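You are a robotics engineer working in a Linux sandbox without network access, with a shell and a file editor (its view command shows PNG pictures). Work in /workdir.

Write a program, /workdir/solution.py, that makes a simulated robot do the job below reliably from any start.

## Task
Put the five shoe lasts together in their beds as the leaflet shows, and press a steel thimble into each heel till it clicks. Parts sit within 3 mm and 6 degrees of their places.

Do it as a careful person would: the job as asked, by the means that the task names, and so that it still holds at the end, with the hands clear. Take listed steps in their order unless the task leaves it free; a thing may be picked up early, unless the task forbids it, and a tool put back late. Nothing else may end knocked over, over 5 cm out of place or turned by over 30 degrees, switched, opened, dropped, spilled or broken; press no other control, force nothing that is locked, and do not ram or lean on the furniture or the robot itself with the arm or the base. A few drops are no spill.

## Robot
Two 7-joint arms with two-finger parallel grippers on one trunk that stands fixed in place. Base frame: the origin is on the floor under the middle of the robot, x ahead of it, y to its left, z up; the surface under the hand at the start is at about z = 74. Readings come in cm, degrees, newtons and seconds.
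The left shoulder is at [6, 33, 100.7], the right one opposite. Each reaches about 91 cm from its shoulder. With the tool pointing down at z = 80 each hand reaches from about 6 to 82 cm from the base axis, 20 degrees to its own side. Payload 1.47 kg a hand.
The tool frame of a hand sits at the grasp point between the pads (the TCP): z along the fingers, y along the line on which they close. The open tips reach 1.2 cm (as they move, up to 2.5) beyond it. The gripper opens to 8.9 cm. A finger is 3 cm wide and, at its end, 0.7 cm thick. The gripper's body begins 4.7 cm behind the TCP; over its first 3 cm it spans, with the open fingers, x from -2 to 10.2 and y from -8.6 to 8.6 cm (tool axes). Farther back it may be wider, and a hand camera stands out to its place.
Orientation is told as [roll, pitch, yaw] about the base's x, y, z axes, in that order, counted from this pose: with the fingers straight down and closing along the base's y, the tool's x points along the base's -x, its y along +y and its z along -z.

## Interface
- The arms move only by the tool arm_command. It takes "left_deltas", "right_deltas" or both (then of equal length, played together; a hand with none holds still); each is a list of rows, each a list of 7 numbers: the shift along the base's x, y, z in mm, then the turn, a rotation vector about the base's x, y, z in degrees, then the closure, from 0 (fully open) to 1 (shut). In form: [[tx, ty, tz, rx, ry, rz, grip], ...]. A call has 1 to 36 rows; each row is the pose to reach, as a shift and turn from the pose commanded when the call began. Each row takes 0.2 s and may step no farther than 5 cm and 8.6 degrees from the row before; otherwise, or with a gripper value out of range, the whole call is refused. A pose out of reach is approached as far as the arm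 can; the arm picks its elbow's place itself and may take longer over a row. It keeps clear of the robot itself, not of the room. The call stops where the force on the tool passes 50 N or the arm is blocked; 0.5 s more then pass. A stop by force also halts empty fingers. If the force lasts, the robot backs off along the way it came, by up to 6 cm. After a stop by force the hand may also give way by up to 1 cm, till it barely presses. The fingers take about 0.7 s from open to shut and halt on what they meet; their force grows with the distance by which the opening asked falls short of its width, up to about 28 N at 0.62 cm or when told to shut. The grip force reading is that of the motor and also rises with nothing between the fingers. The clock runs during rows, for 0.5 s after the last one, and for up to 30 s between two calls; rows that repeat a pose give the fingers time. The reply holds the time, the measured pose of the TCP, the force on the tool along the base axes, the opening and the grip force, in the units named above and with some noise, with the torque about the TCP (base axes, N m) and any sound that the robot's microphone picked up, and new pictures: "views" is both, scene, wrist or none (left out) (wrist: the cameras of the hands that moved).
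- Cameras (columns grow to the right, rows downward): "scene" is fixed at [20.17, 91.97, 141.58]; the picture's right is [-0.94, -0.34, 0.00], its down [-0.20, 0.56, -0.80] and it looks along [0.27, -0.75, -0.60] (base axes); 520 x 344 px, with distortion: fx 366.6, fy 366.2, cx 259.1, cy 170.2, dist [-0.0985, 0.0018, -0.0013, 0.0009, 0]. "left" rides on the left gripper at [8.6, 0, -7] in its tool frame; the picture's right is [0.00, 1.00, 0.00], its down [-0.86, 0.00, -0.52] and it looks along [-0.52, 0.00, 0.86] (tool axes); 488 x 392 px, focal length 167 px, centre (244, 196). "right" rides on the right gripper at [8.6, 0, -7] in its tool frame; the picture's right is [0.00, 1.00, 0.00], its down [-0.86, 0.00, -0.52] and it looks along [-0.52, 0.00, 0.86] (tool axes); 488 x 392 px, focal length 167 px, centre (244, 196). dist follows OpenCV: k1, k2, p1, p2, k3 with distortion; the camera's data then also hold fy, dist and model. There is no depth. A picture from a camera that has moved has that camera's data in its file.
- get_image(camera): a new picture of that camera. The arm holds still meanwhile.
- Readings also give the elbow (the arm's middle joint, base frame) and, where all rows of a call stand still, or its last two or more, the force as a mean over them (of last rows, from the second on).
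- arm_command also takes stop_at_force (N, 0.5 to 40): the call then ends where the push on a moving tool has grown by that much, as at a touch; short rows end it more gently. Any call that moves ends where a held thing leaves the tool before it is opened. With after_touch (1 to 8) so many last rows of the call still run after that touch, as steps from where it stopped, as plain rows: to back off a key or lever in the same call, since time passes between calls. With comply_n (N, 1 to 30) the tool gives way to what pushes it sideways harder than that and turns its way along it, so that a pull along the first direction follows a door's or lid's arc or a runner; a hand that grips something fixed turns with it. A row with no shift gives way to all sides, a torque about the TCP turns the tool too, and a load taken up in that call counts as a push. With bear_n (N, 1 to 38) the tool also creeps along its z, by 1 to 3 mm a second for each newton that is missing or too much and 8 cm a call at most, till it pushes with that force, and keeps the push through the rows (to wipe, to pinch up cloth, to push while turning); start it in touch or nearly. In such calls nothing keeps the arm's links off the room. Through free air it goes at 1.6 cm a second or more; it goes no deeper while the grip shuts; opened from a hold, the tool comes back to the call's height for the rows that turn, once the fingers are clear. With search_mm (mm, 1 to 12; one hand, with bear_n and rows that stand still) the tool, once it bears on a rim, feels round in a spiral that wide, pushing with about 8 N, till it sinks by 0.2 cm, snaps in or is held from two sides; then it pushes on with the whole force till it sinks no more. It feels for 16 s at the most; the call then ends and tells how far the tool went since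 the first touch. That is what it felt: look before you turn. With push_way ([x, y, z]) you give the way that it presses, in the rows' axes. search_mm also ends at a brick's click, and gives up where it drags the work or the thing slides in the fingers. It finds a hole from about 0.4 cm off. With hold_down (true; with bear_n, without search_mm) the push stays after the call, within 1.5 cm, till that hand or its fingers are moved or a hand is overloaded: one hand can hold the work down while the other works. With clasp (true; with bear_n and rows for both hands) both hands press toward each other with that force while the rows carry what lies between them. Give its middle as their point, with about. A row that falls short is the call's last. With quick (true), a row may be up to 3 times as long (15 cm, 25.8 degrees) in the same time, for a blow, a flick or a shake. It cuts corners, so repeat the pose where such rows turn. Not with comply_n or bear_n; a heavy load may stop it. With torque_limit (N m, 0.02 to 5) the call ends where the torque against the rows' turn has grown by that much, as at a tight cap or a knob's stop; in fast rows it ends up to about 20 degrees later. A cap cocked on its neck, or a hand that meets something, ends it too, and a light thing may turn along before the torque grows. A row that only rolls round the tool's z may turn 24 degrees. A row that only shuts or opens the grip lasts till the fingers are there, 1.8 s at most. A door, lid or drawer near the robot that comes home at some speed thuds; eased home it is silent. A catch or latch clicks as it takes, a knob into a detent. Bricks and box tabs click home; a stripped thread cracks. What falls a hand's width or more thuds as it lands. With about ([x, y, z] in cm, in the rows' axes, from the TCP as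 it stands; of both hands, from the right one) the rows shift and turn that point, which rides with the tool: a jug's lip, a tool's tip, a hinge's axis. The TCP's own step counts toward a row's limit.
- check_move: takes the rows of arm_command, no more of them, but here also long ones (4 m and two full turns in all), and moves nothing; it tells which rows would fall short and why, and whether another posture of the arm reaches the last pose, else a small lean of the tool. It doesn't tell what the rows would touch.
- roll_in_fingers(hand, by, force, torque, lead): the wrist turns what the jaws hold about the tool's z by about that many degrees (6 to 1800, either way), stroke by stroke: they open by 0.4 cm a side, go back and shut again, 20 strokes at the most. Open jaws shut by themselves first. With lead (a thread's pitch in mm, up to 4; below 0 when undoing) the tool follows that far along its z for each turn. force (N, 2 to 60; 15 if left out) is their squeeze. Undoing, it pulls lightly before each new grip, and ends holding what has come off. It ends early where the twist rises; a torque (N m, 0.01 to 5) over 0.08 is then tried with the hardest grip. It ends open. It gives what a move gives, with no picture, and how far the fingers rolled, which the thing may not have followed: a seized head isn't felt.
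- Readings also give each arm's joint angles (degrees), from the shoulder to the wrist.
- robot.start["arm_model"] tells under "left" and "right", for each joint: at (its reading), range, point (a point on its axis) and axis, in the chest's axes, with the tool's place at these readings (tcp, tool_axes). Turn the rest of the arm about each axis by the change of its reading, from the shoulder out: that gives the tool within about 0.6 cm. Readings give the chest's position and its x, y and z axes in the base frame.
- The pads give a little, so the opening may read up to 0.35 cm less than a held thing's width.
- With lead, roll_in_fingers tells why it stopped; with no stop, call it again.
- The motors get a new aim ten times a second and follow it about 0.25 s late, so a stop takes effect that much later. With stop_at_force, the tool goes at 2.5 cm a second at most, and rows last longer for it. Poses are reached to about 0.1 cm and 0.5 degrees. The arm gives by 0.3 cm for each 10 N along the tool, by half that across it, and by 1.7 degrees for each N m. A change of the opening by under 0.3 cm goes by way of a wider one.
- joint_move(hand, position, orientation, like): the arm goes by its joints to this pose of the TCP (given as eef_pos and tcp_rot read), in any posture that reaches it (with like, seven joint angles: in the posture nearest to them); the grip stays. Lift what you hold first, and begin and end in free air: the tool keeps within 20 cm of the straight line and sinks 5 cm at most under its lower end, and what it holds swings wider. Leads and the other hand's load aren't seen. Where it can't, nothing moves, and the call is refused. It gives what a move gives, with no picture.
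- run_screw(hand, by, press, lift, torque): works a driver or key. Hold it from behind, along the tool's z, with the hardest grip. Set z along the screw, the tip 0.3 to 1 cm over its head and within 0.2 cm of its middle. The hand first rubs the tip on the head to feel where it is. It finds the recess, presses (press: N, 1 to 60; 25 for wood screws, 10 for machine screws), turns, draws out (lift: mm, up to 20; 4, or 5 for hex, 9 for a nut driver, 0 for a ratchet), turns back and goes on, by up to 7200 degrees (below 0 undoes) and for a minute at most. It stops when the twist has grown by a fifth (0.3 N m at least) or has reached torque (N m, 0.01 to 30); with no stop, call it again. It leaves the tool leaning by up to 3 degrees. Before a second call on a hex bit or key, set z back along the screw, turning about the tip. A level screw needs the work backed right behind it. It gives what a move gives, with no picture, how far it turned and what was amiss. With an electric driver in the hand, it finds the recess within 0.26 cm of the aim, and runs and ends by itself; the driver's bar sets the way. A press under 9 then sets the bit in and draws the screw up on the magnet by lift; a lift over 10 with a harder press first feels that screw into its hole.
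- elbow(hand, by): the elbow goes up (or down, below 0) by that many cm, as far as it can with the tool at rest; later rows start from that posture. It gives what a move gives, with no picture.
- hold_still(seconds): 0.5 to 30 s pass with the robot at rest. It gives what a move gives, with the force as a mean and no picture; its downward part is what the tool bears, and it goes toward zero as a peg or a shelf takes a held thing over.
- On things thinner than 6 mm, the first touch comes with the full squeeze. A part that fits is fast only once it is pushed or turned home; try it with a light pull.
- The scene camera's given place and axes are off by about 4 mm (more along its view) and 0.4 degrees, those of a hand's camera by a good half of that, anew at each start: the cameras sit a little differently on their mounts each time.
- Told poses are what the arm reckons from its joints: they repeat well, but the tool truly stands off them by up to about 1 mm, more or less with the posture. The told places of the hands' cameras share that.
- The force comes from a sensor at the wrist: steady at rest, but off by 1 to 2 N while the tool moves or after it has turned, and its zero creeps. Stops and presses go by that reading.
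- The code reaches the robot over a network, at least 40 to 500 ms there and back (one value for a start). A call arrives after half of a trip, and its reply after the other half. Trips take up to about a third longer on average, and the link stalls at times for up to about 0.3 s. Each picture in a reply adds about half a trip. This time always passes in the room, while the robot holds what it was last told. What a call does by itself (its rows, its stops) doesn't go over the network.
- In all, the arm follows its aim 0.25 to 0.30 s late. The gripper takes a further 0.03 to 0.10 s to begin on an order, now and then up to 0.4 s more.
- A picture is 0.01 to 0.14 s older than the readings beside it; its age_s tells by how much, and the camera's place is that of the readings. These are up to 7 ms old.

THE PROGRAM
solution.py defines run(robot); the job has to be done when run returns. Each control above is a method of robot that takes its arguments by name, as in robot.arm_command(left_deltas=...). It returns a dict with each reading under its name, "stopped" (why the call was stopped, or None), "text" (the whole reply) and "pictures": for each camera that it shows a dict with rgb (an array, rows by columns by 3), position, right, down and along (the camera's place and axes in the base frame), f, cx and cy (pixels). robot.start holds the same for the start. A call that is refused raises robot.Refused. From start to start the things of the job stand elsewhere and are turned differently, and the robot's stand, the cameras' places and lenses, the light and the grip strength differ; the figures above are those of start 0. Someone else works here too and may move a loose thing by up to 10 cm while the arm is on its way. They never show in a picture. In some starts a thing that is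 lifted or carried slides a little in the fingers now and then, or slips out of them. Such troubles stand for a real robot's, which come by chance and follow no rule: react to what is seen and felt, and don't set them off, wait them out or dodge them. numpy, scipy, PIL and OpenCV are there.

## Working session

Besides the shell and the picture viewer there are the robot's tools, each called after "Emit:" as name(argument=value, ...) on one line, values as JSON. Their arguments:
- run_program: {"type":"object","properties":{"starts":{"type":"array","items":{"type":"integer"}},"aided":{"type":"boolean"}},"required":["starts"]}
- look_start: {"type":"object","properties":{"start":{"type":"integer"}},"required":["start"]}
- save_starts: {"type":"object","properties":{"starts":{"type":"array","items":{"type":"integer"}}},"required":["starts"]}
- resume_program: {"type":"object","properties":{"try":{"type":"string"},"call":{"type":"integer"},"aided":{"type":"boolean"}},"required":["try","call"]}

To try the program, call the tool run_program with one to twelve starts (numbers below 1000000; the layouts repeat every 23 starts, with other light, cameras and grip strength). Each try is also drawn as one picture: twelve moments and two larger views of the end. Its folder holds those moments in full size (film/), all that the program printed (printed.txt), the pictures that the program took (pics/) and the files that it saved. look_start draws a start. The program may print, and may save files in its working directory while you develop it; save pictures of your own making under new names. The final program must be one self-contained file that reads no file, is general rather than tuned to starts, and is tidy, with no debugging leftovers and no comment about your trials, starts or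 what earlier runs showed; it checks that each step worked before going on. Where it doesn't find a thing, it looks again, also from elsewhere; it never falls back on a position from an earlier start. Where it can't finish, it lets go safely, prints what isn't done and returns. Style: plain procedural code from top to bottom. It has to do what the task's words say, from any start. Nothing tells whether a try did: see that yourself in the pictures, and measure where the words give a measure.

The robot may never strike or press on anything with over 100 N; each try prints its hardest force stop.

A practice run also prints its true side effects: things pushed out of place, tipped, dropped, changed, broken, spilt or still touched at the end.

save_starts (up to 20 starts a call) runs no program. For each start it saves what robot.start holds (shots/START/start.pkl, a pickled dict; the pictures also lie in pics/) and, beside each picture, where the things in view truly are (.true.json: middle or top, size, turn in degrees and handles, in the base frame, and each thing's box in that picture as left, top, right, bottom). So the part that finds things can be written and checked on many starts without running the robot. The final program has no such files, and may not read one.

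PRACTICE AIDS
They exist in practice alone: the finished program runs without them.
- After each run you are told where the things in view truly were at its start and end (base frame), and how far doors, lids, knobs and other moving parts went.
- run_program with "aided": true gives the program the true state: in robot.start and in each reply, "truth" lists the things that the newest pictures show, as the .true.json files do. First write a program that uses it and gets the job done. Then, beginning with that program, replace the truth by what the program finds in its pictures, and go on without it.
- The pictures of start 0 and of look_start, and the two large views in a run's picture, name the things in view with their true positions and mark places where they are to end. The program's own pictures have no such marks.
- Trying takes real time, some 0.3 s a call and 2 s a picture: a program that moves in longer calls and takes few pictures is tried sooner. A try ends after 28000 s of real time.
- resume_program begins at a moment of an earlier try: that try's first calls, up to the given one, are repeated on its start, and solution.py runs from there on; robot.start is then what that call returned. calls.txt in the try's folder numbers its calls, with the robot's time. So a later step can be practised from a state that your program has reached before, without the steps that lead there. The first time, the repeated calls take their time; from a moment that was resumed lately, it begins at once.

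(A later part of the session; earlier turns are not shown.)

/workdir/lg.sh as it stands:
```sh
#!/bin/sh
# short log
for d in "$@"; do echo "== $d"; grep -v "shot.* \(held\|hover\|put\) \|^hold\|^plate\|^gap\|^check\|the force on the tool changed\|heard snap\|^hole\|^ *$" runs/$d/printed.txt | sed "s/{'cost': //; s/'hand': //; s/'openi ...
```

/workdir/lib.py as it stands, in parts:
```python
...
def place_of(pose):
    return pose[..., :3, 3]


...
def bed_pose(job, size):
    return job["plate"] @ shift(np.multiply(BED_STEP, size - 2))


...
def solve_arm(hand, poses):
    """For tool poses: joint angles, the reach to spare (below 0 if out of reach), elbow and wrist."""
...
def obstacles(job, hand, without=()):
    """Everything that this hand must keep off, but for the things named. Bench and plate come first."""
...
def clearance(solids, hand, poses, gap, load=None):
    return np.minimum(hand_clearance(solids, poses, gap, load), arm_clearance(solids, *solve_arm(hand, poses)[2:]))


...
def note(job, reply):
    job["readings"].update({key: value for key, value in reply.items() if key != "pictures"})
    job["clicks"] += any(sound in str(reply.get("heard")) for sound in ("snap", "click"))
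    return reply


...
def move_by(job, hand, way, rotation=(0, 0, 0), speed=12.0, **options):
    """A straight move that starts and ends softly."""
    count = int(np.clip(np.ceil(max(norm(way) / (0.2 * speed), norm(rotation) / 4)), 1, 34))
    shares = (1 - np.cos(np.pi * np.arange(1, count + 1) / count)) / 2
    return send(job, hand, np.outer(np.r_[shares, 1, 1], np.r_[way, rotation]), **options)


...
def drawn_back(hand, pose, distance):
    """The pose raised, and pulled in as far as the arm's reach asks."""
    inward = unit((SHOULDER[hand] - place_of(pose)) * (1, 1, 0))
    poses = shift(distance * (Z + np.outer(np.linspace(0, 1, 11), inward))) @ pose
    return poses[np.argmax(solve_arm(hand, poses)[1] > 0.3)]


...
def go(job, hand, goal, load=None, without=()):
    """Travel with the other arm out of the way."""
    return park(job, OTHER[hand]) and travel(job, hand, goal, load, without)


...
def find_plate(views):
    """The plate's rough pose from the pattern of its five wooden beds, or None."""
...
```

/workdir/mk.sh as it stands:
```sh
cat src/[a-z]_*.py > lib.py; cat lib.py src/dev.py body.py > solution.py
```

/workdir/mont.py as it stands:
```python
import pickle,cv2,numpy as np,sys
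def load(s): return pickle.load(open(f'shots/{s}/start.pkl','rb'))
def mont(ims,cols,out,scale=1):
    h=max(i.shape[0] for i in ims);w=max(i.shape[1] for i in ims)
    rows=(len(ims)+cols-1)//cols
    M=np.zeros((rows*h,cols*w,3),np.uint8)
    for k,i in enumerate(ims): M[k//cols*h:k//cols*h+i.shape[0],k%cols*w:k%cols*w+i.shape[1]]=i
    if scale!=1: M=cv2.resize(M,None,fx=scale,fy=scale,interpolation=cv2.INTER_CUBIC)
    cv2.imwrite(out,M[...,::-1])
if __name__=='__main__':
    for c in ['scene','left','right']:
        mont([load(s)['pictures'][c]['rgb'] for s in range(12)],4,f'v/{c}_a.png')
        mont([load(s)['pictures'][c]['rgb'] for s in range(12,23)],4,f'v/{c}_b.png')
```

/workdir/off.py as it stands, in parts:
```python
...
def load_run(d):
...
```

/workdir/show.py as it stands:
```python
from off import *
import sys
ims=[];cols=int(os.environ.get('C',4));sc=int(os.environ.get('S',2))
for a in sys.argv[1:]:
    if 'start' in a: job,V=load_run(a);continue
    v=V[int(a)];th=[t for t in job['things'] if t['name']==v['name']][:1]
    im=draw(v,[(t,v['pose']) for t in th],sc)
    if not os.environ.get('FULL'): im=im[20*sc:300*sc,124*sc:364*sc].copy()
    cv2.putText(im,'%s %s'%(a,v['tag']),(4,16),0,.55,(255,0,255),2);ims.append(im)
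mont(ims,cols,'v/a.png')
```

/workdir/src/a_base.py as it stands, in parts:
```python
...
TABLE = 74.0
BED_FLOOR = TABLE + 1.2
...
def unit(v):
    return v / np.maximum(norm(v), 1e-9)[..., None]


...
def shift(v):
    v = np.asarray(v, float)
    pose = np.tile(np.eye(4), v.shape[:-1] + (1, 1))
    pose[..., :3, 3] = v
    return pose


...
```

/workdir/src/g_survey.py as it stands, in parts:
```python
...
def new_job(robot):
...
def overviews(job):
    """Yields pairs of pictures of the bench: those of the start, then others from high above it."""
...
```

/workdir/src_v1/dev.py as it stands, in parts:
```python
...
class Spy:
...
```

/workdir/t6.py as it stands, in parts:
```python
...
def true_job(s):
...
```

```bash
cd /workdir && ./lg.sh 013_start5; tail -32 runs/013_start5/printed.txt | cut -c1-170 | head -12; tail -12 runs/013_start5/calls.txt | cut -c1-220; ./lg.sh 013_start0 | grep -v "^  File\|^    " | tail -22
```

```text
== 013_start5
thimble 1.175636 0.69 [0.69 0.58] [62.93 33.65 75.5 ] [0. 0. 1.]
thimble 1.1632047 0.61 [0.61 0.52] [83.38 15.16 75.5 ] [0. 0. 1.]
thimble 1.1396384 0.68 [0.68 0.55] [46.79  0.52 75.5 ] [0. 0. 1.]
thimble 1.1367792 0.74 [0.74 0.57] [46.91 20.27 75.5 ] [0. 0. 1.]
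thimble 0.8559633 0.54 [0.47 0.54] [56.61 14.69 74.72] [ 0.97 -0.22  0.08]
plan orange forepart 0.51, 'left', 8.5, 5.3,  [ 0. -0. -1.] [-0.14 -0.99  0.  ]
lead [0. 0. 0.] [ 0.01  0.02 -0.  ] 0.02
seat orange forepart 1 0.93 [-0.09  0.02  0.01] [0.  0.  0.2]
plan green forepart 4.34, 'left', 8.36, 5.16,  [ 0.  0. -1.] [ 0.74 -0.67  0.  ]
  [82] stop: stopped (left hand): the force on the tool passed its limit at 54 N (the readings are from
lead [0. 0. 0.] [0.03 0.04 0.34] 0.32
lead [0. 0. 0.] [-0.03 -0.04  0.37] 0.36
lead [0.25 0.   0.  ] [ 0.26 -0.    0.33] 0.33
lead [0.13 0.22 0.  ] [0.21 0.11 0.33] 0.35
lead [-0.12  0.22  0.  ] [-0.13  0.22  0.37] 0.36
lead [-0.25  0.    0.  ] [-0.24 -0.04  0.29] 0.3
lead [-0.13 -0.22  0.  ] [-0.12 -0.2   0.49] 0.41
lead [ 0.12 -0.22  0.  ] [ 0.17 -0.2   0.47] 0.48
staging 5.03 (array([46.98, 51.94, 74.  ]), array([0., 0., 1.]))
   [136] shot 49 staged green forepart est-true [-0.04  0.05  0.01] yaw 0.1/0 tilt 0.0/0 [50.9, 51.9, 76.7]
seat orange forepart 3 0.92 [-0.05  0.03  0.05] [-0.33  0.34  0.53]
   [143] shot 52 found green forepart est-true [-0.05 -0.03 -0.  ] yaw 1.7/0 tilt 0.0/0 [50.9, 51.9, 76.7]
plan green forepart 4.38, 'left', 8.36, 5.16,  [-0.  0. -1.] [1.   0.03 0.  ]
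lead [0. 0. 0.] [0.06 0.04 0.03] 0.08
seat green forepart 1 0.83 [-0.08  0.03  0.01] [ 0.   -0.   -0.15]
plan yellow forepart 4.52, 'left', 8.22, 5.02,  [ 0.14  0.11 -0.98] [0.78 0.61 0.17]
lead [0. 0. 0.] [ 0.04 -0.05  0.04] 0.1
seat yellow forepart 1 0.93 [-0.01 -0.04  0.01] [ 0.   -0.    0.55]
plan red forepart 25.66, 'left', 7.94, 4.74,  [ 0.17 -0.05 -0.98] [ 0.95 -0.26  0.17]
staging 7.33 (array([50.04, 35.52, 74.  ]), array([0., 0., 1.]))
   [196] shot 71 staged red forepart est-true [-0.03  0.06  0.  ] yaw -90.0/-90 tilt 0.0/0 [50.1, 30.9, 76.7]
plan red forepart 6.88, 'left', 8.78, 5.58,  [-0.   -0.34 -0.94] [-0.   -0.94  0.34]
lead [0. 0. 0.] [ 0.09 -0.02  0.11] 0.09
seat red forepart 1 0.87 [ 0.02 -0.02  0.01] [-0.   -0.   -0.01]
plan blue forepart 8.05, 'left', 8.64, 5.44,  [ 0.12  0.12 -0.98] [0.7  0.69 0.17]
staging 8.88 (array([50.14, 28.6 , 74.  ]), array([0., 0., 1.]))
   [240] shot 86 staged blue forepart est-true [-0.04  0.1   0.01] yaw 90.3/90 tilt 0.0/0 [50.3, 32.8, 76.7]
seat orange forepart 3 0.87 [-0.06 -0.03  0.03] [-0.05 -0.06  0.46]
seat red forepart 3 0.89 [ 0.01 -0.02  0.01] [-0.15 -0.14  0.06]
   shot 89 found blue forepart lost
   [254] shot 92 found blue forepart est-true [-0.08  0.06 -0.02] yaw 90.4/90 tilt 0.0/0 [50.3, 32.8, 76.7]
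plan blue forepart 8.04, 'left', 8.64, 5.44,  [-0.    0.17 -0.98] [-0.01  0.98  0.17]
  [263] stop: stopped (left hand): the held thing left the tool; the commanded pose is now the measured 
LOST blue forepart [71.09  0.61 85.32]
seat orange forepart 3 0.9 [-0.04  0.03 -0.04] [-0.28  0.16  0.57]
seat red forepart 3 0.87 [ 0.01 -0.03 -0.08] [-0.12 -0.03  0.26]
   shot 98 found blue forepart lost
   [306] shot 114 found blue forepart est-true [-0.04 -0.01  0.01] yaw 98.7/98 tilt 0.1/0 [50.0, 32.9, 76.7]
plan blue forepart 8.01, 'left', 8.64, 5.44,  [-0.02  0.17 -0.98] [-0.15  0.97  0.17]
lead [0. 0. 0.] [ 0.05 -0.04  0.23] 0.13
seat blue forepart 1 0.94 [ 0.07 -0.01  0.01] [-0.   -0.    0.58]
plan orange heel 45.96, 'right', 7.55, 4.35, 'direct': 'False'} [ 0.44  0.23 -0.87] [0.77 0.4  0.5 ]
staging 7.06 (array([ 50.13, -22.93,  74.  ]), array([0., 0., 1.]))
   [344] shot 126 staged orange heel est-true [ 0.02 -0.03  0.  ] yaw 90.0/90 tilt 0.0/0 [50.0, -26.2, 76.8]
plan orange heel 1.81, 'right', 7.55, 4.35,  [ 0.    0.17 -0.98] [0.   0.98 0.17]
lead [0. 0. 0.] [-0.02  0.01  0.06] 0.09
seat orange heel 1 0.97 [0.02 0.12 0.  ] [ 0.   -0.   -0.35]
plan green heel 71.22, 'right', 7.43, 4.23, 'square': 'False', 'direct': 'False'} [ 0.69 -0.16 -0.71] [ 0.69 -0.16  0.71]
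staging 18.52 (array([53.04, 31.95, 74.  ]), array([0., 0., 1.]))
staging 24.68 (array([ 54.05, -34.96,  74.  ]), array([0., 0., 1.]))
staging 24.68 (array([ 54.05, -34.96,  74.  ]), array([0., 0., 1.]))
{'joint_move': (64, 155), 'arm_command': (183, 389), 'get_image': (137, 149)}
RESULT ['the yellow heel is not in its bed', 'the green heel is not in its bed', 'the blue heel is not in its bed', 'the red heel is not in its bed', 
Traceback (most recent call last):
  File "solution.py", line 1961, in run
    _run(robot)
    ~~~~^^^^^^^
  File "solution.py", line 1908, in run
    assemble(job)
    ~~~~~~~~^^^^^
  File "solution.py", line 1877, in assemble
    search(job, thing)
    ~~~~~~^^^^^^^^^^^^
  File "solution.py", line 1420, in search
    look_again(job, thing["last_seen"])
    ~~~~~~~~~~^^^^^^^^^^^^^^^^^^^^^^^^^
  File "solution.py", line 1414, in look_again
    find_lost(job, views, spot, 20)
    ~~~~~~~~~^^^^^^^^^^^^^^^^^^^^^^
  File "solution.py", line 1396, in find_lost
    thing["pose"] = find_part(job, thing, views)
                    ~~~~~~~~~^^^^^^^^^^^^^^^^^^^
  File "solution.py", line 910, in find_part
    for spot in colour_spots(job, views):
                ~~~~~~~~~~~~^^^^^^^^^^^^
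  File "solution.py", line 866, in colour_spots
    count, patches, stats, _ = cv2.connectedComponentsWithStats((mean_seen(votes) > 0.6).astype(np.uint8))
                               ~~~~~~~~~~~~~~~~~~~~~~~~~~~~~~~~^^^^^^^^^^^^^^^^^^^^^^^^^^^^^^^^^^^^^^^^^^^
cv2.error: OpenCV(4.12.0) :-1: error: (-5:Bad argument) in function 'connectedComponentsWithStats'
> Overload resolution failed:
>  - image is not a numpy array, neither a scalar
>  - Expected Ptr<cv::UMat> for argument 'image'
  File "<frozen runpy>", line 88, in _run_code
  File "solution.py", line 1961, in run
    _run(robot)
    ~~~~^^^^^^^
  File "solution.py", line 1908, in run
    assemble(job)
    ~~~~~~~~^^^^^
  File "solution.py", line 1877, in assemble
    search(job, thing)
    ~~~~~~^^^^^^^^^^^^
373 678.9 s joint_move
374 681.0 s joint_move
375 681.4 s get_image
376 683.9 s arm_command
377 685.6 s arm_command
378 687.6 s arm_command
379 692.7 s arm_command
380 694.6 s arm_command
381 699.8 s arm_command
382 701.1 s arm_command
383 703.5 s arm_command
384 704.0 s get_image
lead [0. 0. 0.] [-0.28 -0.08 -0.49] 0.01
seat yellow heel 1 1.0 [ 0.07 -0.04  0.  ] [0.   0.   0.17]
plan red heel 6.45, 'right', 7.78, 4.58,  [-0.17  0.02 -0.98] [ 0.98 -0.11 -0.17]
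lead [0. 0. 0.] [-0.14  0.08 -0.14] 0.04
seat red heel 1 1.0 [ 0.17 -0.03  0.01] [-0.    0.   -1.42]
plan blue heel 4.13, 'right', 7.67, 4.47,  [-0.03  0.17 -0.98] [ 0.15 -0.97 -0.17]
lead [0. 0. 0.] [-0.21 -0.1   1.67] 1.51
lead [0. 0. 0.] [-0.16  0.03  0.13] 0.05
seat blue heel 1 0.81 [-0.07 -0.11 -0.  ] [ 0.   -0.    0.33]
plan thimble 0.0, 'left', 4.8, 1.6,  [ 0.  0. -1.] [-0.26 -0.97  0.  ]
lead [0. 0. 0.] [ 0.04 -0.02 -1.11] -1.11
press 8 [0.05 0.   0.36] [-0.6, 0.2, 7.3]
plan thimble 0.0, 'left', 4.8, 1.6,  [ 0.  0. -1.] [ 0.87 -0.5   0.  ]
lead [0. 0. 0.] [ 0.01 -0.02 -1.09] -1.09
press 8 [ 0.12 -0.04  0.32] [-1.4, 0.7, 7.7]
plan thimble 0.0, 'left', 4.8, 1.6,  [ 0.  0. -1.] [-0.71 -0.71  0.  ]
lead [0. 0. 0.] [ 0.   -0.02 -1.07] -1.07
press 8 [ 0.1  -0.07  0.36] [-1.4, 1.1, 7.6]
{'joint_move': (53, 106), 'arm_command': (165, 321), 'get_image': (115, 98)}
RESULT ['no thimble has clicked into the blue heel', 'no thimble has clicked into the red heel'] [1, 1, 1, 1, 1, 1, 1, 1, 1, 1, 1, 0, 1, 1, 1]
Traceback (most recent call last):
numpy._core._exceptions._UFuncOutputCastingError: Cannot cast ufunc 'add' output from dtype('float64') to dtype('int64') with casting rule 'same_kind'
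```

View /workdir/runs/013_start5/film.png

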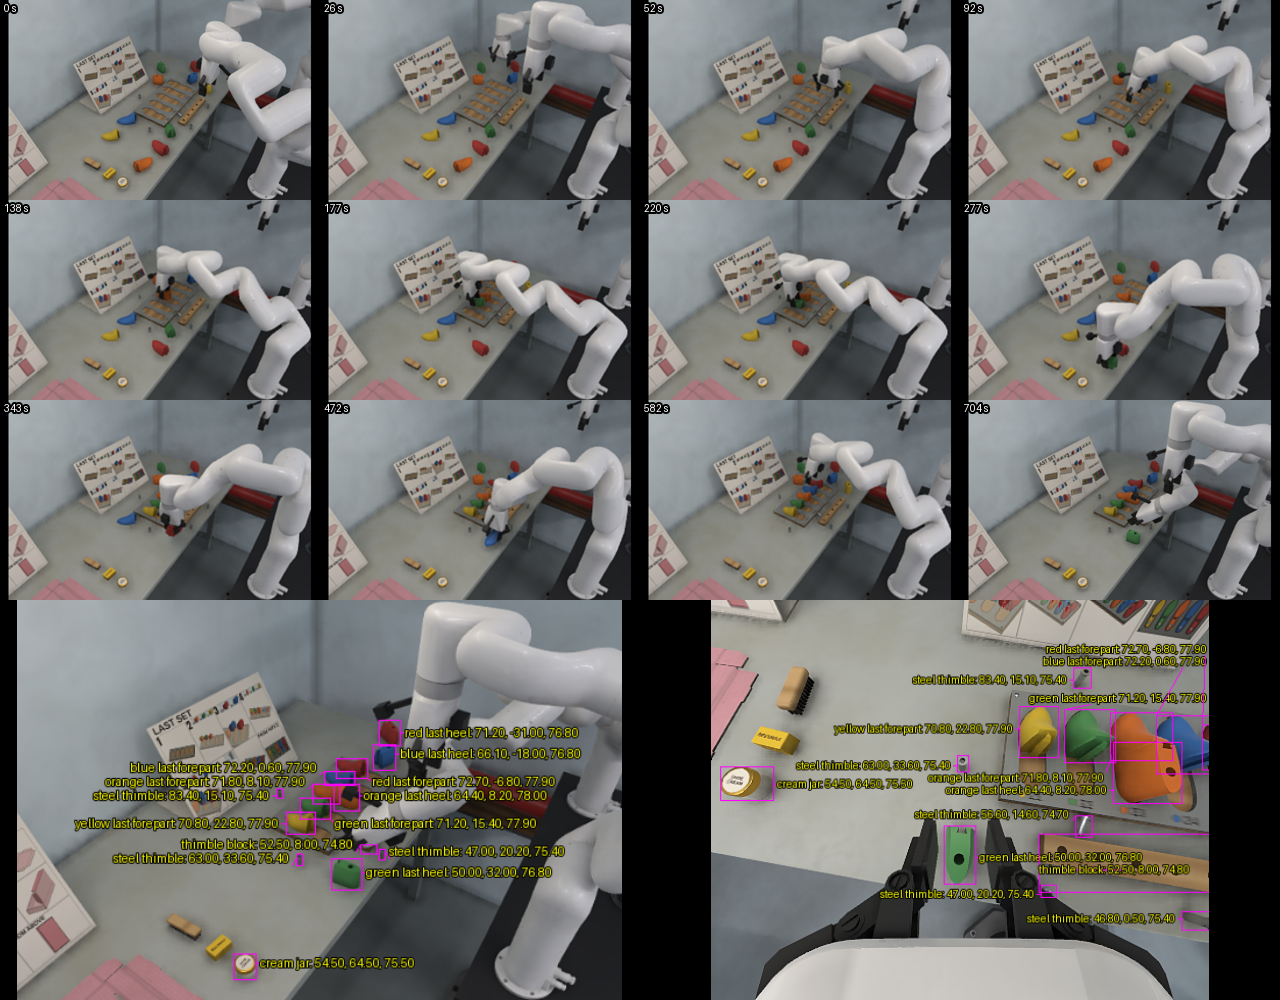

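```bash
cd /workdir && f=runs/013_start5/printed.txt; grep -n "" $f | sed -n '22,50p' | cut -c1-250; sed -n '76,86p' runs/013_start5/calls.txt; echo; grep -A14 -m1 "plan blue forepart" $f | cut -c1-170; sed -n '226,240p;258,266p' runs/013_start5/calls.txt | tr '\n' ';'; echo; grep -A24 -m1 "plan green heel" $f | cut -c1-170; grep -B8 "LOST" $f | cut -c1-250
```

```text
22:seat orange forepart 1 0.93 [-0.09  0.02  0.01] [0.  0.  0.2]
23:   [73] shot 30 put orange forepart est-true [-0.01  0.09  0.  ] yaw 0.3/1 tilt 0.0/0 [71.6, 8.0, 77.9]
24:plan green forepart {'cost': 4.34, 'hand': 'left', 'opening': 8.36, 'width': 5.16, 'square': 'True', 'direct': 'True'} [ 0.  0. -1.] [ 0.74 -0.67  0.  ]
25:check green forepart 0.97 [ 0.   -0.01  0.01]
26:   [76] shot 31 hover green forepart est-true [-0.06  0.04  0.01] yaw -42.2/-42 tilt 0.0/0 [54.9, 27.7, 76.7]
27:gap 5.25 5.25
28:hold 0.74 [-0.02 -0.05 -0.03] [0.61 0.36 0.14] 5.25
29:   [81] shot 33 held green forepart est-true [-0.01  0.02 -0.01] yaw -42.3/-42 tilt 0.6/0 [54.9, 27.7, 78.2]
30:  [82] stop: stopped (left hand): the force on the tool passed its limit at 54 N (the readings are from
31:hold 0.82 [-1.59 -0.11  0.14] [2.92 9.39 9.94] 5.5
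32:   [85] shot 34 held green forepart est-true [0.03 0.07 0.02] yaw -10.0/-9 tilt 9.8/10 [69.4, 15.3, 84.9]
33:plate [ 0.01 -0.02  0.02] 143
34:hold 0.8 [0.   0.   0.01] [0.64 0.08 0.21] 5.5
35:   [87] shot 35 held green forepart est-true [0.03 0.03 0.  ] yaw -0.2/0 tilt 0.5/0 [71.2, 15.4, 79.1]
36:  [88] stop: stopped in row 11 (left hand): the force on the tool changed by as much as was asked; the 
37:hold 0.7 [-0.01  0.    0.01] [ 0.13 -0.23  0.14] 5.5
38:   [89] shot 36 held green forepart est-true [ 0.06  0.02 -0.07] yaw -0.3/0 tilt 0.7/0 [71.2, 15.4, 78.3]
39:lead [0. 0. 0.] [0.03 0.04 0.34] 0.32
40:  [92] stop: stopped in row 11 (left hand): the force on the tool changed by as much as was asked; the 
41:hold 0.71 [-0.01  0.    0.01] [-0.06 -0.13 -0.03] 5.5
42:   [93] shot 37 held green forepart est-true [-0.    0.01 -0.03] yaw 0.2/1 tilt 0.2/0 [71.2, 15.4, 78.3]
43:lead [0. 0. 0.] [-0.03 -0.04  0.37] 0.36
44:hold 0.8 [ 0.01 -0.   -0.01] [-0.14  0.17 -0.15] 5.5
45:   [96] shot 38 held green forepart est-true [ 0.02  0.06 -0.04] yaw 0.4/1 tilt 0.0/0 [71.4, 15.4, 79.1]
46:  [99] stop: stopped in row 12 (left hand): the force on the tool changed by as much as was asked; the 
47:hold 0.7 [-0.01  0.    0.01] [ 0.27 -0.06  0.08] 5.5
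48:   [100] shot 39 held green forepart est-true [-0.02  0.   -0.06] yaw -0.2/0 tilt 0.3/0 [71.5, 15.4, 78.3]
49:lead [0.25 0.   0.  ] [ 0.26 -0.    0.33] 0.33
50:  [104] stop: stopped in row 10 (left hand): the force on the tool changed by as much as was asked; the 
76 151.8 s get_image
77 156.2 s arm_command
78 156.6 s get_image
79 158.9 s arm_command
80 160.7 s arm_command
81 161.0 s get_image
82 163.1 s joint_move
83 164.3 s joint_move
84 166.2 s joint_move
85 166.5 s get_image
86 170.6 s arm_command

plan blue forepart {'cost': 8.05, 'hand': 'left', 'opening': 8.64, 'width': 5.44, 'square': 'True', 'direct': 'True'} [ 0.12  0.12 -0.98] [0.7  0.69 0.17]
check blue forepart 0.97 [0.06 0.02 0.01]
   [217] shot 79 hover blue forepart est-true [-0.04  0.1  -0.01] yaw 44.5/44 tilt 0.0/0 [77.3, 34.3, 76.7]
gap 5.44 5.44
hold 0.75 [ 0.02  0.01 -0.1 ] [0.25 0.21 0.16] 5.44
   [222] shot 81 held blue forepart est-true [0.03 0.09 0.05] yaw 44.4/44 tilt 0.3/0 [77.2, 34.3, 78.2]
hold 0.62 [-0.06 -0.    0.03] [0.19 2.07 0.29] 5.44
   [226] shot 82 held blue forepart est-true [-0.15  0.04  0.  ] yaw -0.0/0 tilt 2.0/1 [72.2, 0.6, 84.9]
plate [-0.01 -0.01  0.01] 32
hold 0.59 [ 0.1   0.   -0.02] [-0.38 -3.19 -0.21] 5.44
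   [228] shot 83 held blue forepart est-true [0.09 0.   0.05] yaw 0.2/0 tilt 3.3/2 [72.2, 0.7, 79.0]
  [231] stop: stopped in row 12 (left hand): the force on the tool changed by as much as was asked; the 
hold 0.44 [0.09 0.01 0.06] [-0.11 -2.92 -0.02] 5.44
   [232] shot 84 held blue forepart est-true [0.03 0.06 0.01] yaw 0.4/0 tilt 0.2/0 [72.2, 0.6, 78.0]
staging 8.88 (array([50.14, 28.6 , 74.  ]), array([0., 0., 1.]))
226 404.4 s get_image;227 408.3 s arm_command;228 408.7 s get_image;229 410.5 s arm_command;230 412.1 s arm_command;231 415.4 s arm_command;232 415.9 s get_image;233 417.7 s joint_move;234 420.6 s joint_move;235 420.9 s get_image;236 424.9 s arm_command;237 428.5 s arm_command;238 429.8 s arm_command;239 432.1 s arm_command;240 432.4 s get_image;258 467.5 s arm_command;259 467.9 s get_image;260 470.2 s arm_command;261 471.9 s arm_command;262 472.3 s get_image;263 475.0 s joint_move;264 477.6 s joint_move;265 479.9 s joint_move;266 481.4 s arm_command;
plan green heel {'cost': 71.22, 'hand': 'right', 'opening': 7.43, 'width': 4.23, 'square': 'False', 'direct': 'False'} [ 0.69 -0.16 -0.71] [ 0.69 -0.16  0.71]
check green heel 0.97 [ 0.08 -0.03  0.01]
   [367] shot 134 hover green heel est-true [0.04 0.04 0.01] yaw -24.9/-25 tilt 0.0/0 [89.3, -17.1, 76.8]
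gap 4.22 4.22
hold 0.63 [ 0.08  0.05 -0.07] [ 2.13 -0.25 -1.65] 4.22
   [372] shot 136 held green heel est-true [0.02 0.05 0.04] yaw -22.2/-22 tilt 0.4/0 [89.3, -17.2, 78.3]
staging 18.52 (array([53.04, 31.95, 74.  ]), array([0., 0., 1.]))
hold 0.62 [ 0.   -0.    0.04] [-0.04  0.75  0.03] 4.22
   [375] shot 137 held green heel est-true [0.05 0.09 0.03] yaw 0.1/0 tilt 0.6/1 [49.9, 32.0, 83.8]
  [376] stop: stopped in row 2 (right hand): the force on the tool changed by as much as was asked; the 
  [377] stop: stopped in row 4 (right hand): the force on the tool changed by as much as was asked; the 
staging 24.68 (array([ 54.05, -34.96,  74.  ]), array([0., 0., 1.]))
  [379] stop: stopped in row 17 (right hand): the force on the tool changed by as much as was asked; the
staging 24.68 (array([ 54.05, -34.96,  74.  ]), array([0., 0., 1.]))
  [381] stop: stopped in row 17 (right hand): the force on the tool changed by as much as was asked; the
check green heel 0 [0. 0. 0.]
{'joint_move': (64, 155), 'arm_command': (183, 389), 'get_image': (137, 149)}
                                                                                                                                                                          
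RESULT ['the yellow heel is not in its bed', 'the green heel is not in its bed', 'the blue heel is not in its bed', 'the red heel is not in its bed', 'no thimble has clic
Traceback (most recent call last):
  File "solution.py", line 1961, in run
   [254] shot 92 found blue forepart est-true [-0.08  0.06 -0.02] yaw 90.4/90 tilt 0.0/0 [50.3, 32.8, 76.7]
plan blue forepart {'cost': 8.04, 'hand': 'left', 'opening': 8.64, 'width': 5.44, 'square': 'True', 'direct': 'True'} [-0.    0.17 -0.98] [-0.01  0.98  0.17]
check blue forepart 0.97 [0.03 0.03 0.01]
   [257] shot 93 hover blue forepart est-true [-0.06  0.09 -0.01] yaw 90.5/90 tilt 0.0/0 [50.3, 32.8, 76.7]
gap 5.44 5.44
hold 0.67 [-0.01 -0.04 -0.1 ] [0.01 0.96 0.29] 5.44
   [262] shot 95 held blue forepart est-true [0.01 0.06 0.05] yaw 90.3/90 tilt 1.0/0 [50.2, 32.8, 78.2]
  [263] stop: stopped (left hand): the held thing left the tool; the commanded pose is now the measured 
LOST blue forepart [71.09  0.61 85.32]
```

```bash
cd /workdir && FULL=1 S=1 C=3 python show.py 013_start5 82 83 84 36 137 136 && cat > t11.py <<'EOF'
from off import *
import lib
from t6 import true_job
job0,V=load_run('013_start5');job=true_job(5)
for th in job['things'][:5]+[job['things'][7]]: th['pose']=bed_pose(job,th['size'])
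job['things'][6]['pose']=None
for v in V[-2:]:
    P=v['tool'];j,sp,e,w=solve_arm('right',P);print(place_of(P),P[:3,2],j,sp,e,w)
    S=obstacles(job,'right');print([round(float(clearance([s],'right',P[None],5)[0]),1) for s in S])
    for r in (3,7,11,16): print(solve_arm('right',drawn_back('right',P,r))[:2])
EOF
python t11.py; python - <<'EOF'
import pickle
s=pickle.load(open('/workdir/shots/0/start.pkl','rb'))
print([j['range'] for j in s['arm_model']['right']['joints']] if 'joints' in s['arm_model']['right'] else s['arm_model']['right'])
EOF
```

```text
[49.97 31.83 84.53] [ 0.7   0.11 -0.7 ] [ 63.03  57.8    0.    61.6  -54.62  44.83  88.44] 3.137297599348784 [ 18.51  -8.41 111.87] [ 33.76  21.57 101.81]
[3.0, 3.0, 3.0, 3.0, 3.0, 3.0, 3.0, 3.0, 3.0, 3.0, 3.0, 3.0, 3.0, 3.0, 3.0, 3.0, 3.0, 3.0, 3.0, 3.0, 3.0, 3.0, 3.0, 3.0, 3.0, 3.0, 3.0, 3.0, 3.0, 3.0, 3.0, 3.0, 3.0, 3.0, 3.0, 3.0, 3.0, 1.2]
(array([ 63.23,  55.16,   0.  ,  61.73, -52.64,  46.46,  85.75]), array(3.16))
(array([ 63.53,  52.26,   0.  ,  60.8 , -49.96,  49.07,  81.95]), array(2.99))
(array([ 63.86,  50.16,   0.  ,  58.5 , -47.3 ,  52.21,  77.94]), array(2.58))
(array([ 64.32,  48.94,   0.  ,  53.23, -44.1 ,  57.07,  72.63]), array(1.74))
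[50.05 31.79 89.21] [ 0.7   0.11 -0.7 ] [ 63.26  53.84   0.    61.5  -51.44  47.42  84.13] 3.119147242044548 [ 18.04  -9.1  113.75] [ 33.45  21.49 106.09]
[3.0, 3.0, 3.0, 3.0, 3.0, 3.0, 3.0, 3.0, 3.0, 3.0, 3.0, 3.0, 3.0, 3.0, 3.0, 3.0, 3.0, 3.0, 3.0, 3.0, 3.0, 3.0, 3.0, 3.0, 3.0, 3.0, 3.0, 3.0, 3.0, 3.0, 3.0, 3.0, 3.0, 3.0, 3.0, 3.0, 3.0, -2.9]
(array([ 63.49,  51.84,   0.  ,  60.52, -49.42,  49.49,  81.23]), array(2.94))
(array([ 63.83,  49.89,   0.  ,  57.95, -46.76,  52.74,  77.19]), array(2.49))
(array([ 64.2 ,  48.96,   0.  ,  53.66, -44.21,  56.66,  72.93]), array(1.81))
(array([ 64.75,  50.04,   0.  ,  44.45, -41.15,  63.01,  67.02]), array(0.64))
{'at': [-33.91, 18.23, 50.57, 97.16, -14.77, 71.57, -160.05], 'range': [[-175.0, 175.0], [-116.0, 118.0], [-175.0, 175.0], [-3.0, 181.0], [-175.0, 175.0], [-95.0, 178.0], [-175.0, 175.0]], 'point': [[6.0, -33.0, 0.0], [6.0, -33.0, 0.0], [13.61, -38.11, 27.83], [18.5, -36.52, 26.79], [51.94, -26.47, 23.09], [51.94, -26.47, 23.09], [59.09, -23.88, 13.4]], 'axis': [[0.0, 0.0, 1.0], [0.5579, 0.8299, 0.0], [0.2596, -0.1745, 0.9498], [-0.2545, 0.9364, 0.2417], [0.8919, 0.3239, -0.3155], [-0.3414, 0.9399, -0.0003], [0.0007, 0.0, -1.0]], 'slides': [False, False, False, False, False, False, False], 'tcp': [59.1, -23.88, -1.58], 'tool_axes': [[-1.0, -0.0002, -0.0007], [-0.0002, 1.0, 0.0], [0.0007, 0.0, -1.0]]}
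```

View /workdir/v/a.png

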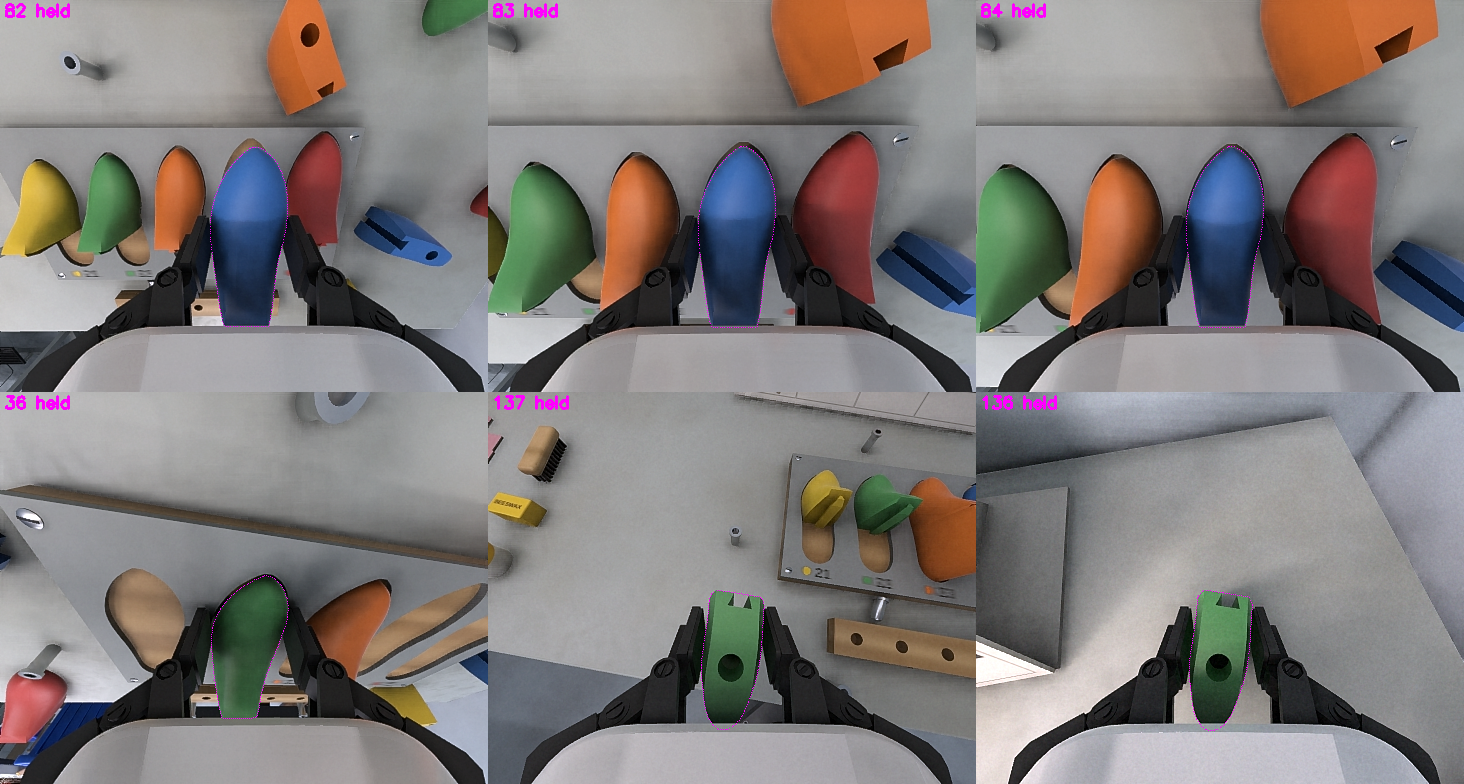

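```bash
cd /workdir && cp body.py body_main.py && cat > body.py <<'EOF'
def run(robot):
    job=new_job(Spy(robot));job['plate']=find_plate(next(overviews(job)));job["leaflet"] = job["plate"] @ shift((15, 0, TABLE - BED_FLOOR))
    z=unit(np.array([.7,.11,-.7]));y=unit(np.cross(z,Z));P=shift((49.97,31.83,84.53));P[:3,:3]=np.c_[np.cross(y,z),y,z]
    print(P,solve_arm('right',P))
    def p():
        r=job['readings'];print([r['right_'+k] for k in('eef_pos','tcp_rot','contact_force','joint angles','elbow')],r['left_contact_force'])
    print(go(job,'right',P));p()
    for k in range(3):
        move_by(job,'right',-2*Z,stop_at_force=5);p()
    note(job,robot.hold_still(seconds=1));p()
    move_by(job,'right',6*Z);p()
    move_by(job,'right',-6*Z,stop_at_force=5);p()
EOF
sh mk.sh
```

```text
(no output)
```

Emit:
run_program(starts=[5], aided=true)

```text
start 5: the program ran to its end; ended at 18 s after 7 calls; force stops 0; side effects: none; picture: runs/014_start5/film.png
truly, at the start (base frame, cm): yellow last forepart middle [76.7, 47.5, 76.7], turned -52.0 degrees; yellow last heel middle [53.6, -13.7, 76.8], turned -149.0 degrees; green last forepart middle [54.9, 27.7, 76.7], turned -132.0 degrees; green last heel middle [89.3, -17.1, 76.8], turned -115.0 degrees; orange last forepart middle [53.5, 51.5, 76.7], turned 172.0 degrees; orange last heel middle [83.5, -3.8, 76.8], turned 118.0 degrees; blue last forepart middle [77.3, 34.3, 76.7], turned -46.0 degrees; blue last heel middle [66.1, -18.0, 76.8], turned -21.0 degrees; red last forepart middle [53.1, 39.7, 76.7], turned -105.0 degrees; red last heel middle [71.2, -31.0, 76.8], turned -125.0 degrees; steel thimble middle [83.4, 15.1, 75.4], turned 56.0 degrees; steel thimble middle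 [63.0, 33.6, 75.4], turned 173.0 degrees; steel thimble middle [46.8, 0.5, 75.4], turned -108.0 degrees; steel thimble middle [56.6, 14.6, 74.7], turned 78.0 degrees; steel thimble middle [47.0, 20.2, 75.4], turned -3.0 degrees; thimble block middle [52.5, 8.0, 74.8], turned -90.0 degrees
truly, at the end (base frame, cm): yellow last forepart middle [76.7, 47.5, 76.7], turned -52.0 degrees; yellow last heel middle [53.6, -13.7, 76.8], turned -149.0 degrees; green last forepart middle [54.9, 27.7, 76.7], turned -132.0 degrees; green last heel middle [89.3, -17.1, 76.8], turned -115.0 degrees; orange last forepart middle [53.5, 51.5, 76.7], turned 172.0 degrees; orange last heel middle [83.5, -3.8, 76.8], turned 118.0 degrees; blue last forepart middle [77.3, 34.3, 76.7], turned -46.0 degrees; blue last heel middle [66.1, -18.0, 76.8], turned -21.0 degrees; red last forepart middle [53.1, 39.7, 76.7], turned -105.0 degrees; red last heel middle [71.2, -31.0, 76.8], turned -125.0 degrees; steel thimble middle [83.4, 15.1, 75.4], turned 56.0 degrees; steel thimble middle [63.0, 33.6, 75.4], turned 173.0 degrees; steel thimble middle [46.8, 0.5, 75.4], turned -108.0 degrees; steel thimble middle [56.6, 14.6, 74.7], turned 78.0 degrees; steel thimble middle [47.0, 20.2, 75.4], turned -3.0 degrees; thimble block middle [52.5, 8.0, 74.8], turned -90.0 degrees
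[[ 0.69  0.16  0.7  49.97]
 [ 0.11 -0.99  0.11 31.83]
 [ 0.71  0.   -0.7  84.53]
 [ 0.    0.    0.    1.  ]] (array([ 63.07,  57.83,   0.  ,  61.58, -54.74,  44.92,  89.23]), array(3.13), array([ 18.5 ,  -8.39, 111.86]), array([ 33.73,  21.59, 101.8 ]))
False
[[45.11, -10.29, 102.08], [0.0, 0.0, 0.0], [-0.2, 0.5, -0.1], [30.3, -5.0, -0.1, 113.6, 0.0, 71.3, -149.9], [8.3, -31.69, 130.3]] [0.9, 1.2, -4.5]
[[45.11, -10.29, 100.09], [0.0, 0.0, 0.0], [0.2, -0.6, -0.1], [30.2, -4.5, -0.1, 116.3, 0.0, 68.1, -149.9], [8.51, -31.5, 130.29]] [0.5, 1.2, -4.7]
[[45.12, -10.28, 98.05], [0.0, 0.0, 0.0], [0.1, 0.2, 0.3], [30.1, -3.7, 0.0, 118.9, 0.0, 64.8, -149.9], [8.9, -31.3, 130.3]] [0.6, 1.1, -4.6]
[[45.09, -10.32, 96.09], [0.0, 0.0, 0.0], [0.1, 0.1, -0.3], [30.1, -2.8, 0.1, 121.2, 0.0, 61.6, -149.9], [9.31, -31.11, 130.2]] [0.7, 1.0, -4.8]
[[45.1, -10.32, 96.1], [0.0, 0.0, 0.0], [0.1, 0.2, -0.3], [30.1, -2.8, 0.1, 121.2, 0.0, 61.6, -149.9], [9.31, -31.11, 130.2]] [0.6, 1.0, -4.8]
[[45.12, -10.32, 102.03], [0.0, 0.0, 0.0], [-0.1, 0.0, -0.5], [29.9, -5.0, 0.2, 113.7, 0.0, 71.3, -149.9], [8.32, -31.6, 130.3]] [0.3, 1.0, -4.5]
[[45.16, -10.29, 96.05], [0.0, 0.0, 0.0], [0.4, -0.4, 0.1], [29.7, -2.8, 0.4, 121.2, 0.0, 61.6, -149.9], [9.3, -31.11, 130.19]] [0.4, 1.0, -4.6]
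```

```bash
cd /workdir && sed -i "s/    print(go(job,'right',P));p()/    Q=about(SHOULDER['right'],turn(-45*Z))@shift(4*Z)@P;print(go(job,'right',shift((-12,0,3))@Q));print(swing(job,'right',P,solve_arm('right',P)[0]));p()/" body.py && sh mk.sh
```

```text
(no output)
```

Emit:
run_program(starts=[5], aided=true)

```text
start 5: the program ran to its end; ended at 26 s after 9 calls; force stops 0; side effects: none; picture: runs/015_start5/film.png
truly, at the start (base frame, cm): yellow last forepart middle [76.7, 47.5, 76.7], turned -52.0 degrees; yellow last heel middle [53.6, -13.7, 76.8], turned -149.0 degrees; green last forepart middle [54.9, 27.7, 76.7], turned -132.0 degrees; green last heel middle [89.3, -17.1, 76.8], turned -115.0 degrees; orange last forepart middle [53.5, 51.5, 76.7], turned 172.0 degrees; orange last heel middle [83.5, -3.8, 76.8], turned 118.0 degrees; blue last forepart middle [77.3, 34.3, 76.7], turned -46.0 degrees; blue last heel middle [66.1, -18.0, 76.8], turned -21.0 degrees; red last forepart middle [53.1, 39.7, 76.7], turned -105.0 degrees; red last heel middle [71.2, -31.0, 76.8], turned -125.0 degrees; steel thimble middle [83.4, 15.1, 75.4], turned 56.0 degrees; steel thimble middle [63.0, 33.6, 75.4], turned 173.0 degrees; steel thimble middle [46.8, 0.5, 75.4], turned -108.0 degrees; steel thimble middle [56.6, 14.6, 74.7], turned 78.0 degrees; steel thimble middle [47.0, 20.2, 75.4], turned -3.0 degrees; thimble block middle [52.5, 8.0, 74.8], turned -90.0 degrees
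truly, at the end (base frame, cm): yellow last forepart middle [76.7, 47.5, 76.7], turned -52.0 degrees; yellow last heel middle [53.6, -13.7, 76.8], turned -149.0 degrees; green last forepart middle [54.9, 27.7, 76.7], turned -132.0 degrees; green last heel middle [89.3, -17.1, 76.8], turned -115.0 degrees; orange last forepart middle [53.5, 51.5, 76.7], turned 172.0 degrees; orange last heel middle [83.5, -3.8, 76.8], turned 118.0 degrees; blue last forepart middle [77.3, 34.3, 76.7], turned -46.0 degrees; blue last heel middle [66.1, -18.0, 76.8], turned -21.0 degrees; red last forepart middle [53.1, 39.7, 76.7], turned -105.0 degrees; red last heel middle [71.2, -31.0, 76.8], turned -125.0 degrees; steel thimble middle [83.4, 15.1, 75.4], turned 56.0 degrees; steel thimble middle [63.0, 33.6, 75.4], turned 173.0 degrees; steel thimble middle [46.8, 0.5, 75.4], turned -108.0 degrees; steel thimble middle [56.6, 14.6, 74.7], turned 78.0 degrees; steel thimble middle [47.0, 20.2, 75.4], turned -3.0 degrees; thimble block middle [52.5, 8.0, 74.8], turned -90.0 degrees
[[ 0.69  0.16  0.7  49.97]
 [ 0.11 -0.99  0.11 31.83]
 [ 0.71  0.   -0.7  84.53]
 [ 0.    0.    0.    1.  ]] (array([ 63.07,  57.83,   0.  ,  61.58, -54.74,  44.92,  89.23]), array(3.13), array([ 18.5 ,  -8.39, 111.86]), array([ 33.73,  21.59, 101.8 ]))
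True
True
[[49.91, 31.83, 84.5], [0.1, 45.3, -171.2], [-0.7, 0.3, -1.5], [62.7, 58.0, 0.8, 61.3, -55.4, 45.6, 89.5], [18.61, -8.4, 111.81]] [0.5, 1.0, -4.6]
[[49.97, 31.79, 82.51], [-0.1, 45.4, -171.3], [0.3, 0.2, 0.3], [62.9, 59.8, 0.1, 61.2, -56.1, 44.1, 91.2], [18.7, -8.1, 110.89]] [0.2, 0.9, -4.6]
[[49.93, 31.8, 80.52], [-0.1, 45.4, -171.3], [0.0, 0.2, -0.4], [63.2, 61.8, -0.6, 60.5, -56.7, 43.0, 92.6], [18.78, -7.8, 109.9]] [0.4, 1.0, -4.5]
[[50.01, 31.82, 78.56], [-0.1, 45.4, -171.3], [0.3, -0.3, 0.3], [63.4, 64.2, -1.2, 59.4, -57.1, 42.0, 93.8], [18.91, -7.4, 108.69]] [0.3, 1.1, -4.6]
[[50.0, 31.82, 78.56], [-0.1, 45.4, -171.3], [0.2, -0.4, 0.1], [63.4, 64.2, -1.2, 59.4, -57.1, 42.0, 93.8], [18.91, -7.4, 108.69]] [0.2, 1.1, -4.3]
[[49.97, 31.79, 84.54], [-0.1, 45.3, -171.3], [0.3, 0.0, 0.3], [63.0, 57.8, 0.2, 61.6, -54.9, 45.1, 89.4], [18.5, -8.38, 111.92]] [0.4, 0.9, -4.5]
[[49.95, 31.84, 78.54], [-0.1, 45.4, -171.3], [0.0, -0.2, 0.2], [63.7, 64.2, -1.9, 59.4, -56.5, 41.8, 93.6], [18.79, -7.42, 108.69]] [0.3, 1.0, -4.2]
```

```bash
cd /workdir && cat > body.py <<'EOF'
def run(robot):
    job=new_job(Spy(robot));job['closure']['right']=1.0
    def p():
        r=job['readings'];print([r['right_'+k] for k in('eef_pos','tcp_rot','contact_force','ft_torque','joint angles','finger_gap')],r['left_contact_force'],r['left_eef_pos'])
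    p()
    r=move_by(job,'right',-6*Z,stop_at_force=5);p();print(r['stopped'])
    for k in range(3):
        move_by(job,'right',-0.2*Z,views='both');p()
EOF
sh mk.sh
```

```text
(no output)
```

Emit:
resume_program(try="013_start5", call=374, aided=true)

```text
start 5: the program ran to its end; ended at 689 s after 4 calls; force stops 1, the hardest at 54 N; side effects: none; picture: runs/016_start5/film.png
truly, at the start (base frame, cm): yellow last forepart middle [76.7, 47.5, 76.7], turned -52.0 degrees; yellow last heel middle [53.6, -13.7, 76.8], turned -149.0 degrees; green last forepart middle [54.9, 27.7, 76.7], turned -132.0 degrees; green last heel middle [89.3, -17.1, 76.8], turned -115.0 degrees; orange last forepart middle [53.5, 51.5, 76.7], turned 172.0 degrees; orange last heel middle [83.5, -3.8, 76.8], turned 118.0 degrees; blue last forepart middle [77.3, 34.3, 76.7], turned -46.0 degrees; blue last heel middle [66.1, -18.0, 76.8], turned -21.0 degrees; red last forepart middle [53.1, 39.7, 76.7], turned -105.0 degrees; red last heel middle [71.2, -31.0, 76.8], turned -125.0 degrees; steel thimble middle [83.4, 15.1, 75.4], turned 56.0 degrees; steel thimble middle [63.0, 33.6, 75.4], turned 173.0 degrees; steel thimble middle [46.8, 0.5, 75.4], turned -108.0 degrees; steel thimble middle [56.6, 14.6, 74.7], turned 78.0 degrees; steel thimble middle [47.0, 20.2, 75.4], turned -3.0 degrees; thimble block middle [52.5, 8.0, 74.8], turned -90.0 degrees
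truly, at the end (base frame, cm): yellow last forepart middle [70.8, 22.8, 77.9], turned -90.0 degrees; yellow last heel middle [53.6, -13.7, 76.8], turned -149.0 degrees; green last forepart middle [71.2, 15.4, 77.9], turned -90.0 degrees; green last heel middle [53.9, 24.5, 75.9], turned 119.0 degrees; orange last forepart middle [71.8, 8.1, 77.9], turned -90.0 degrees; orange last heel middle [64.4, 8.2, 78.0], turned -90.0 degrees; blue last forepart middle [72.2, 0.6, 77.9], turned -89.0 degrees; blue last heel middle [66.1, -18.0, 76.8], turned -21.0 degrees; red last forepart middle [72.7, -6.8, 77.9], turned -90.0 degrees; red last heel middle [71.2, -31.0, 76.8], turned -125.0 degrees; steel thimble middle [83.4, 15.1, 75.4], turned 56.0 degrees; steel thimble middle [63.0, 33.6, 75.4], turned 173.0 degrees; steel thimble middle [46.8, 0.5, 75.4], turned -108.0 degrees; steel thimble middle [56.6, 14.6, 74.7], turned 78.0 degrees; steel thimble middle [47.0, 20.2, 75.4], turned -3.0 degrees; thimble block middle [52.5, 7.9, 74.8], turned -90.0 degrees
[[50.0, 31.82, 84.36], [0.8, 45.4, -170.1], [0.4, 0.0, -0.9], [-0.01, 0.03, 0.0], [62.9, 58.0, 0.3, 61.5, -55.2, 45.0, 88.8], 4.22] [0.1, 0.5, 0.2] [35.07, 33.01, 114.71]
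  [1] stop: stopped in row 2 (right hand): the held thing left the tool; the commanded pose is now the
[[49.99, 31.87, 81.28], [0.7, 45.3, -170.1], [0.0, 0.4, 0.1], [-0.05, 0.03, -0.04], [63.3, 61.2, -0.8, 60.6, -56.0, 43.2, 91.0], 0.0] [0.3, 0.3, 0.0] [35.11, 32.97, 114.72]
stopped in row 2 (right hand): the held thing left the tool; the commanded pose is now the measured one
[[50.02, 31.86, 81.12], [0.6, 45.4, -170.2], [0.0, 0.3, 0.4], [-0.05, 0.06, -0.02], [63.3, 61.4, -0.8, 60.5, -56.0, 43.1, 91.1], 0.0] [0.2, 0.3, 0.0] [35.1, 32.97, 114.72]
[[50.01, 31.88, 80.92], [0.6, 45.4, -170.2], [-0.3, 0.4, 0.3], [-0.05, 0.01, -0.05], [63.3, 61.6, -0.9, 60.4, -56.1, 43.0, 91.3], 0.0] [0.1, 0.3, 0.0] [35.1, 32.97, 114.72]
[[50.0, 31.86, 80.74], [0.6, 45.4, -170.2], [-0.1, 0.3, 0.4], [-0.04, 0.03, -0.03], [63.4, 61.8, -1.0, 60.3, -56.1, 42.9, 91.4], 0.0] [0.2, 0.2, 0.2] [35.1, 32.97, 114.72]
```

```bash
cd /workdir && ls runs/016_start5/* | head -40; cat runs/016_start5/calls.txt | tail -5; python - <<'EOF'
import cv2,glob,numpy as np
fs=sorted(glob.glob('/workdir/runs/016_start5/film/*'))[-6:]
ims=[cv2.resize(cv2.imread(f),(520,344)) for f in fs]
cv2.imwrite('/workdir/v/a.png',np.vstack([np.hstack(ims[:3]),np.hstack(ims[3:])]));print(fs)
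EOF
```

```text
runs/016_start5/calls.txt
runs/016_start5/film.png
runs/016_start5/printed.txt
runs/016_start5/solution.py

runs/016_start5/film:
00_0s.png
01_26s.png
02_66s.png
03_92s.png
04_138s.png
05_197s.png
06_248s.png
07_343s.png
08_425s.png
09_525s.png
10_687s.png
11_689s.png

runs/016_start5/pics:
423_right.json
423_right.png
423_scene.json
423_scene.png
424_right.json
424_right.png
424_scene.json
424_scene.png
425_right.json
425_right.png
425_scene.json
425_scene.png
374 681.0 s joint_move
375 683.5 s arm_command
376 685.0 s arm_command
377 686.9 s arm_command
378 688.7 s arm_command
['/workdir/runs/016_start5/film/06_248s.png', '/workdir/runs/016_start5/film/07_343s.png', '/workdir/runs/016_start5/film/08_425s.png', '/workdir/runs/016_start5/film/09_525s.png', '/workdir/runs/016_start5/film/10_687s.png', '/workdir/runs/016_start5/film/11_689s.png']
```

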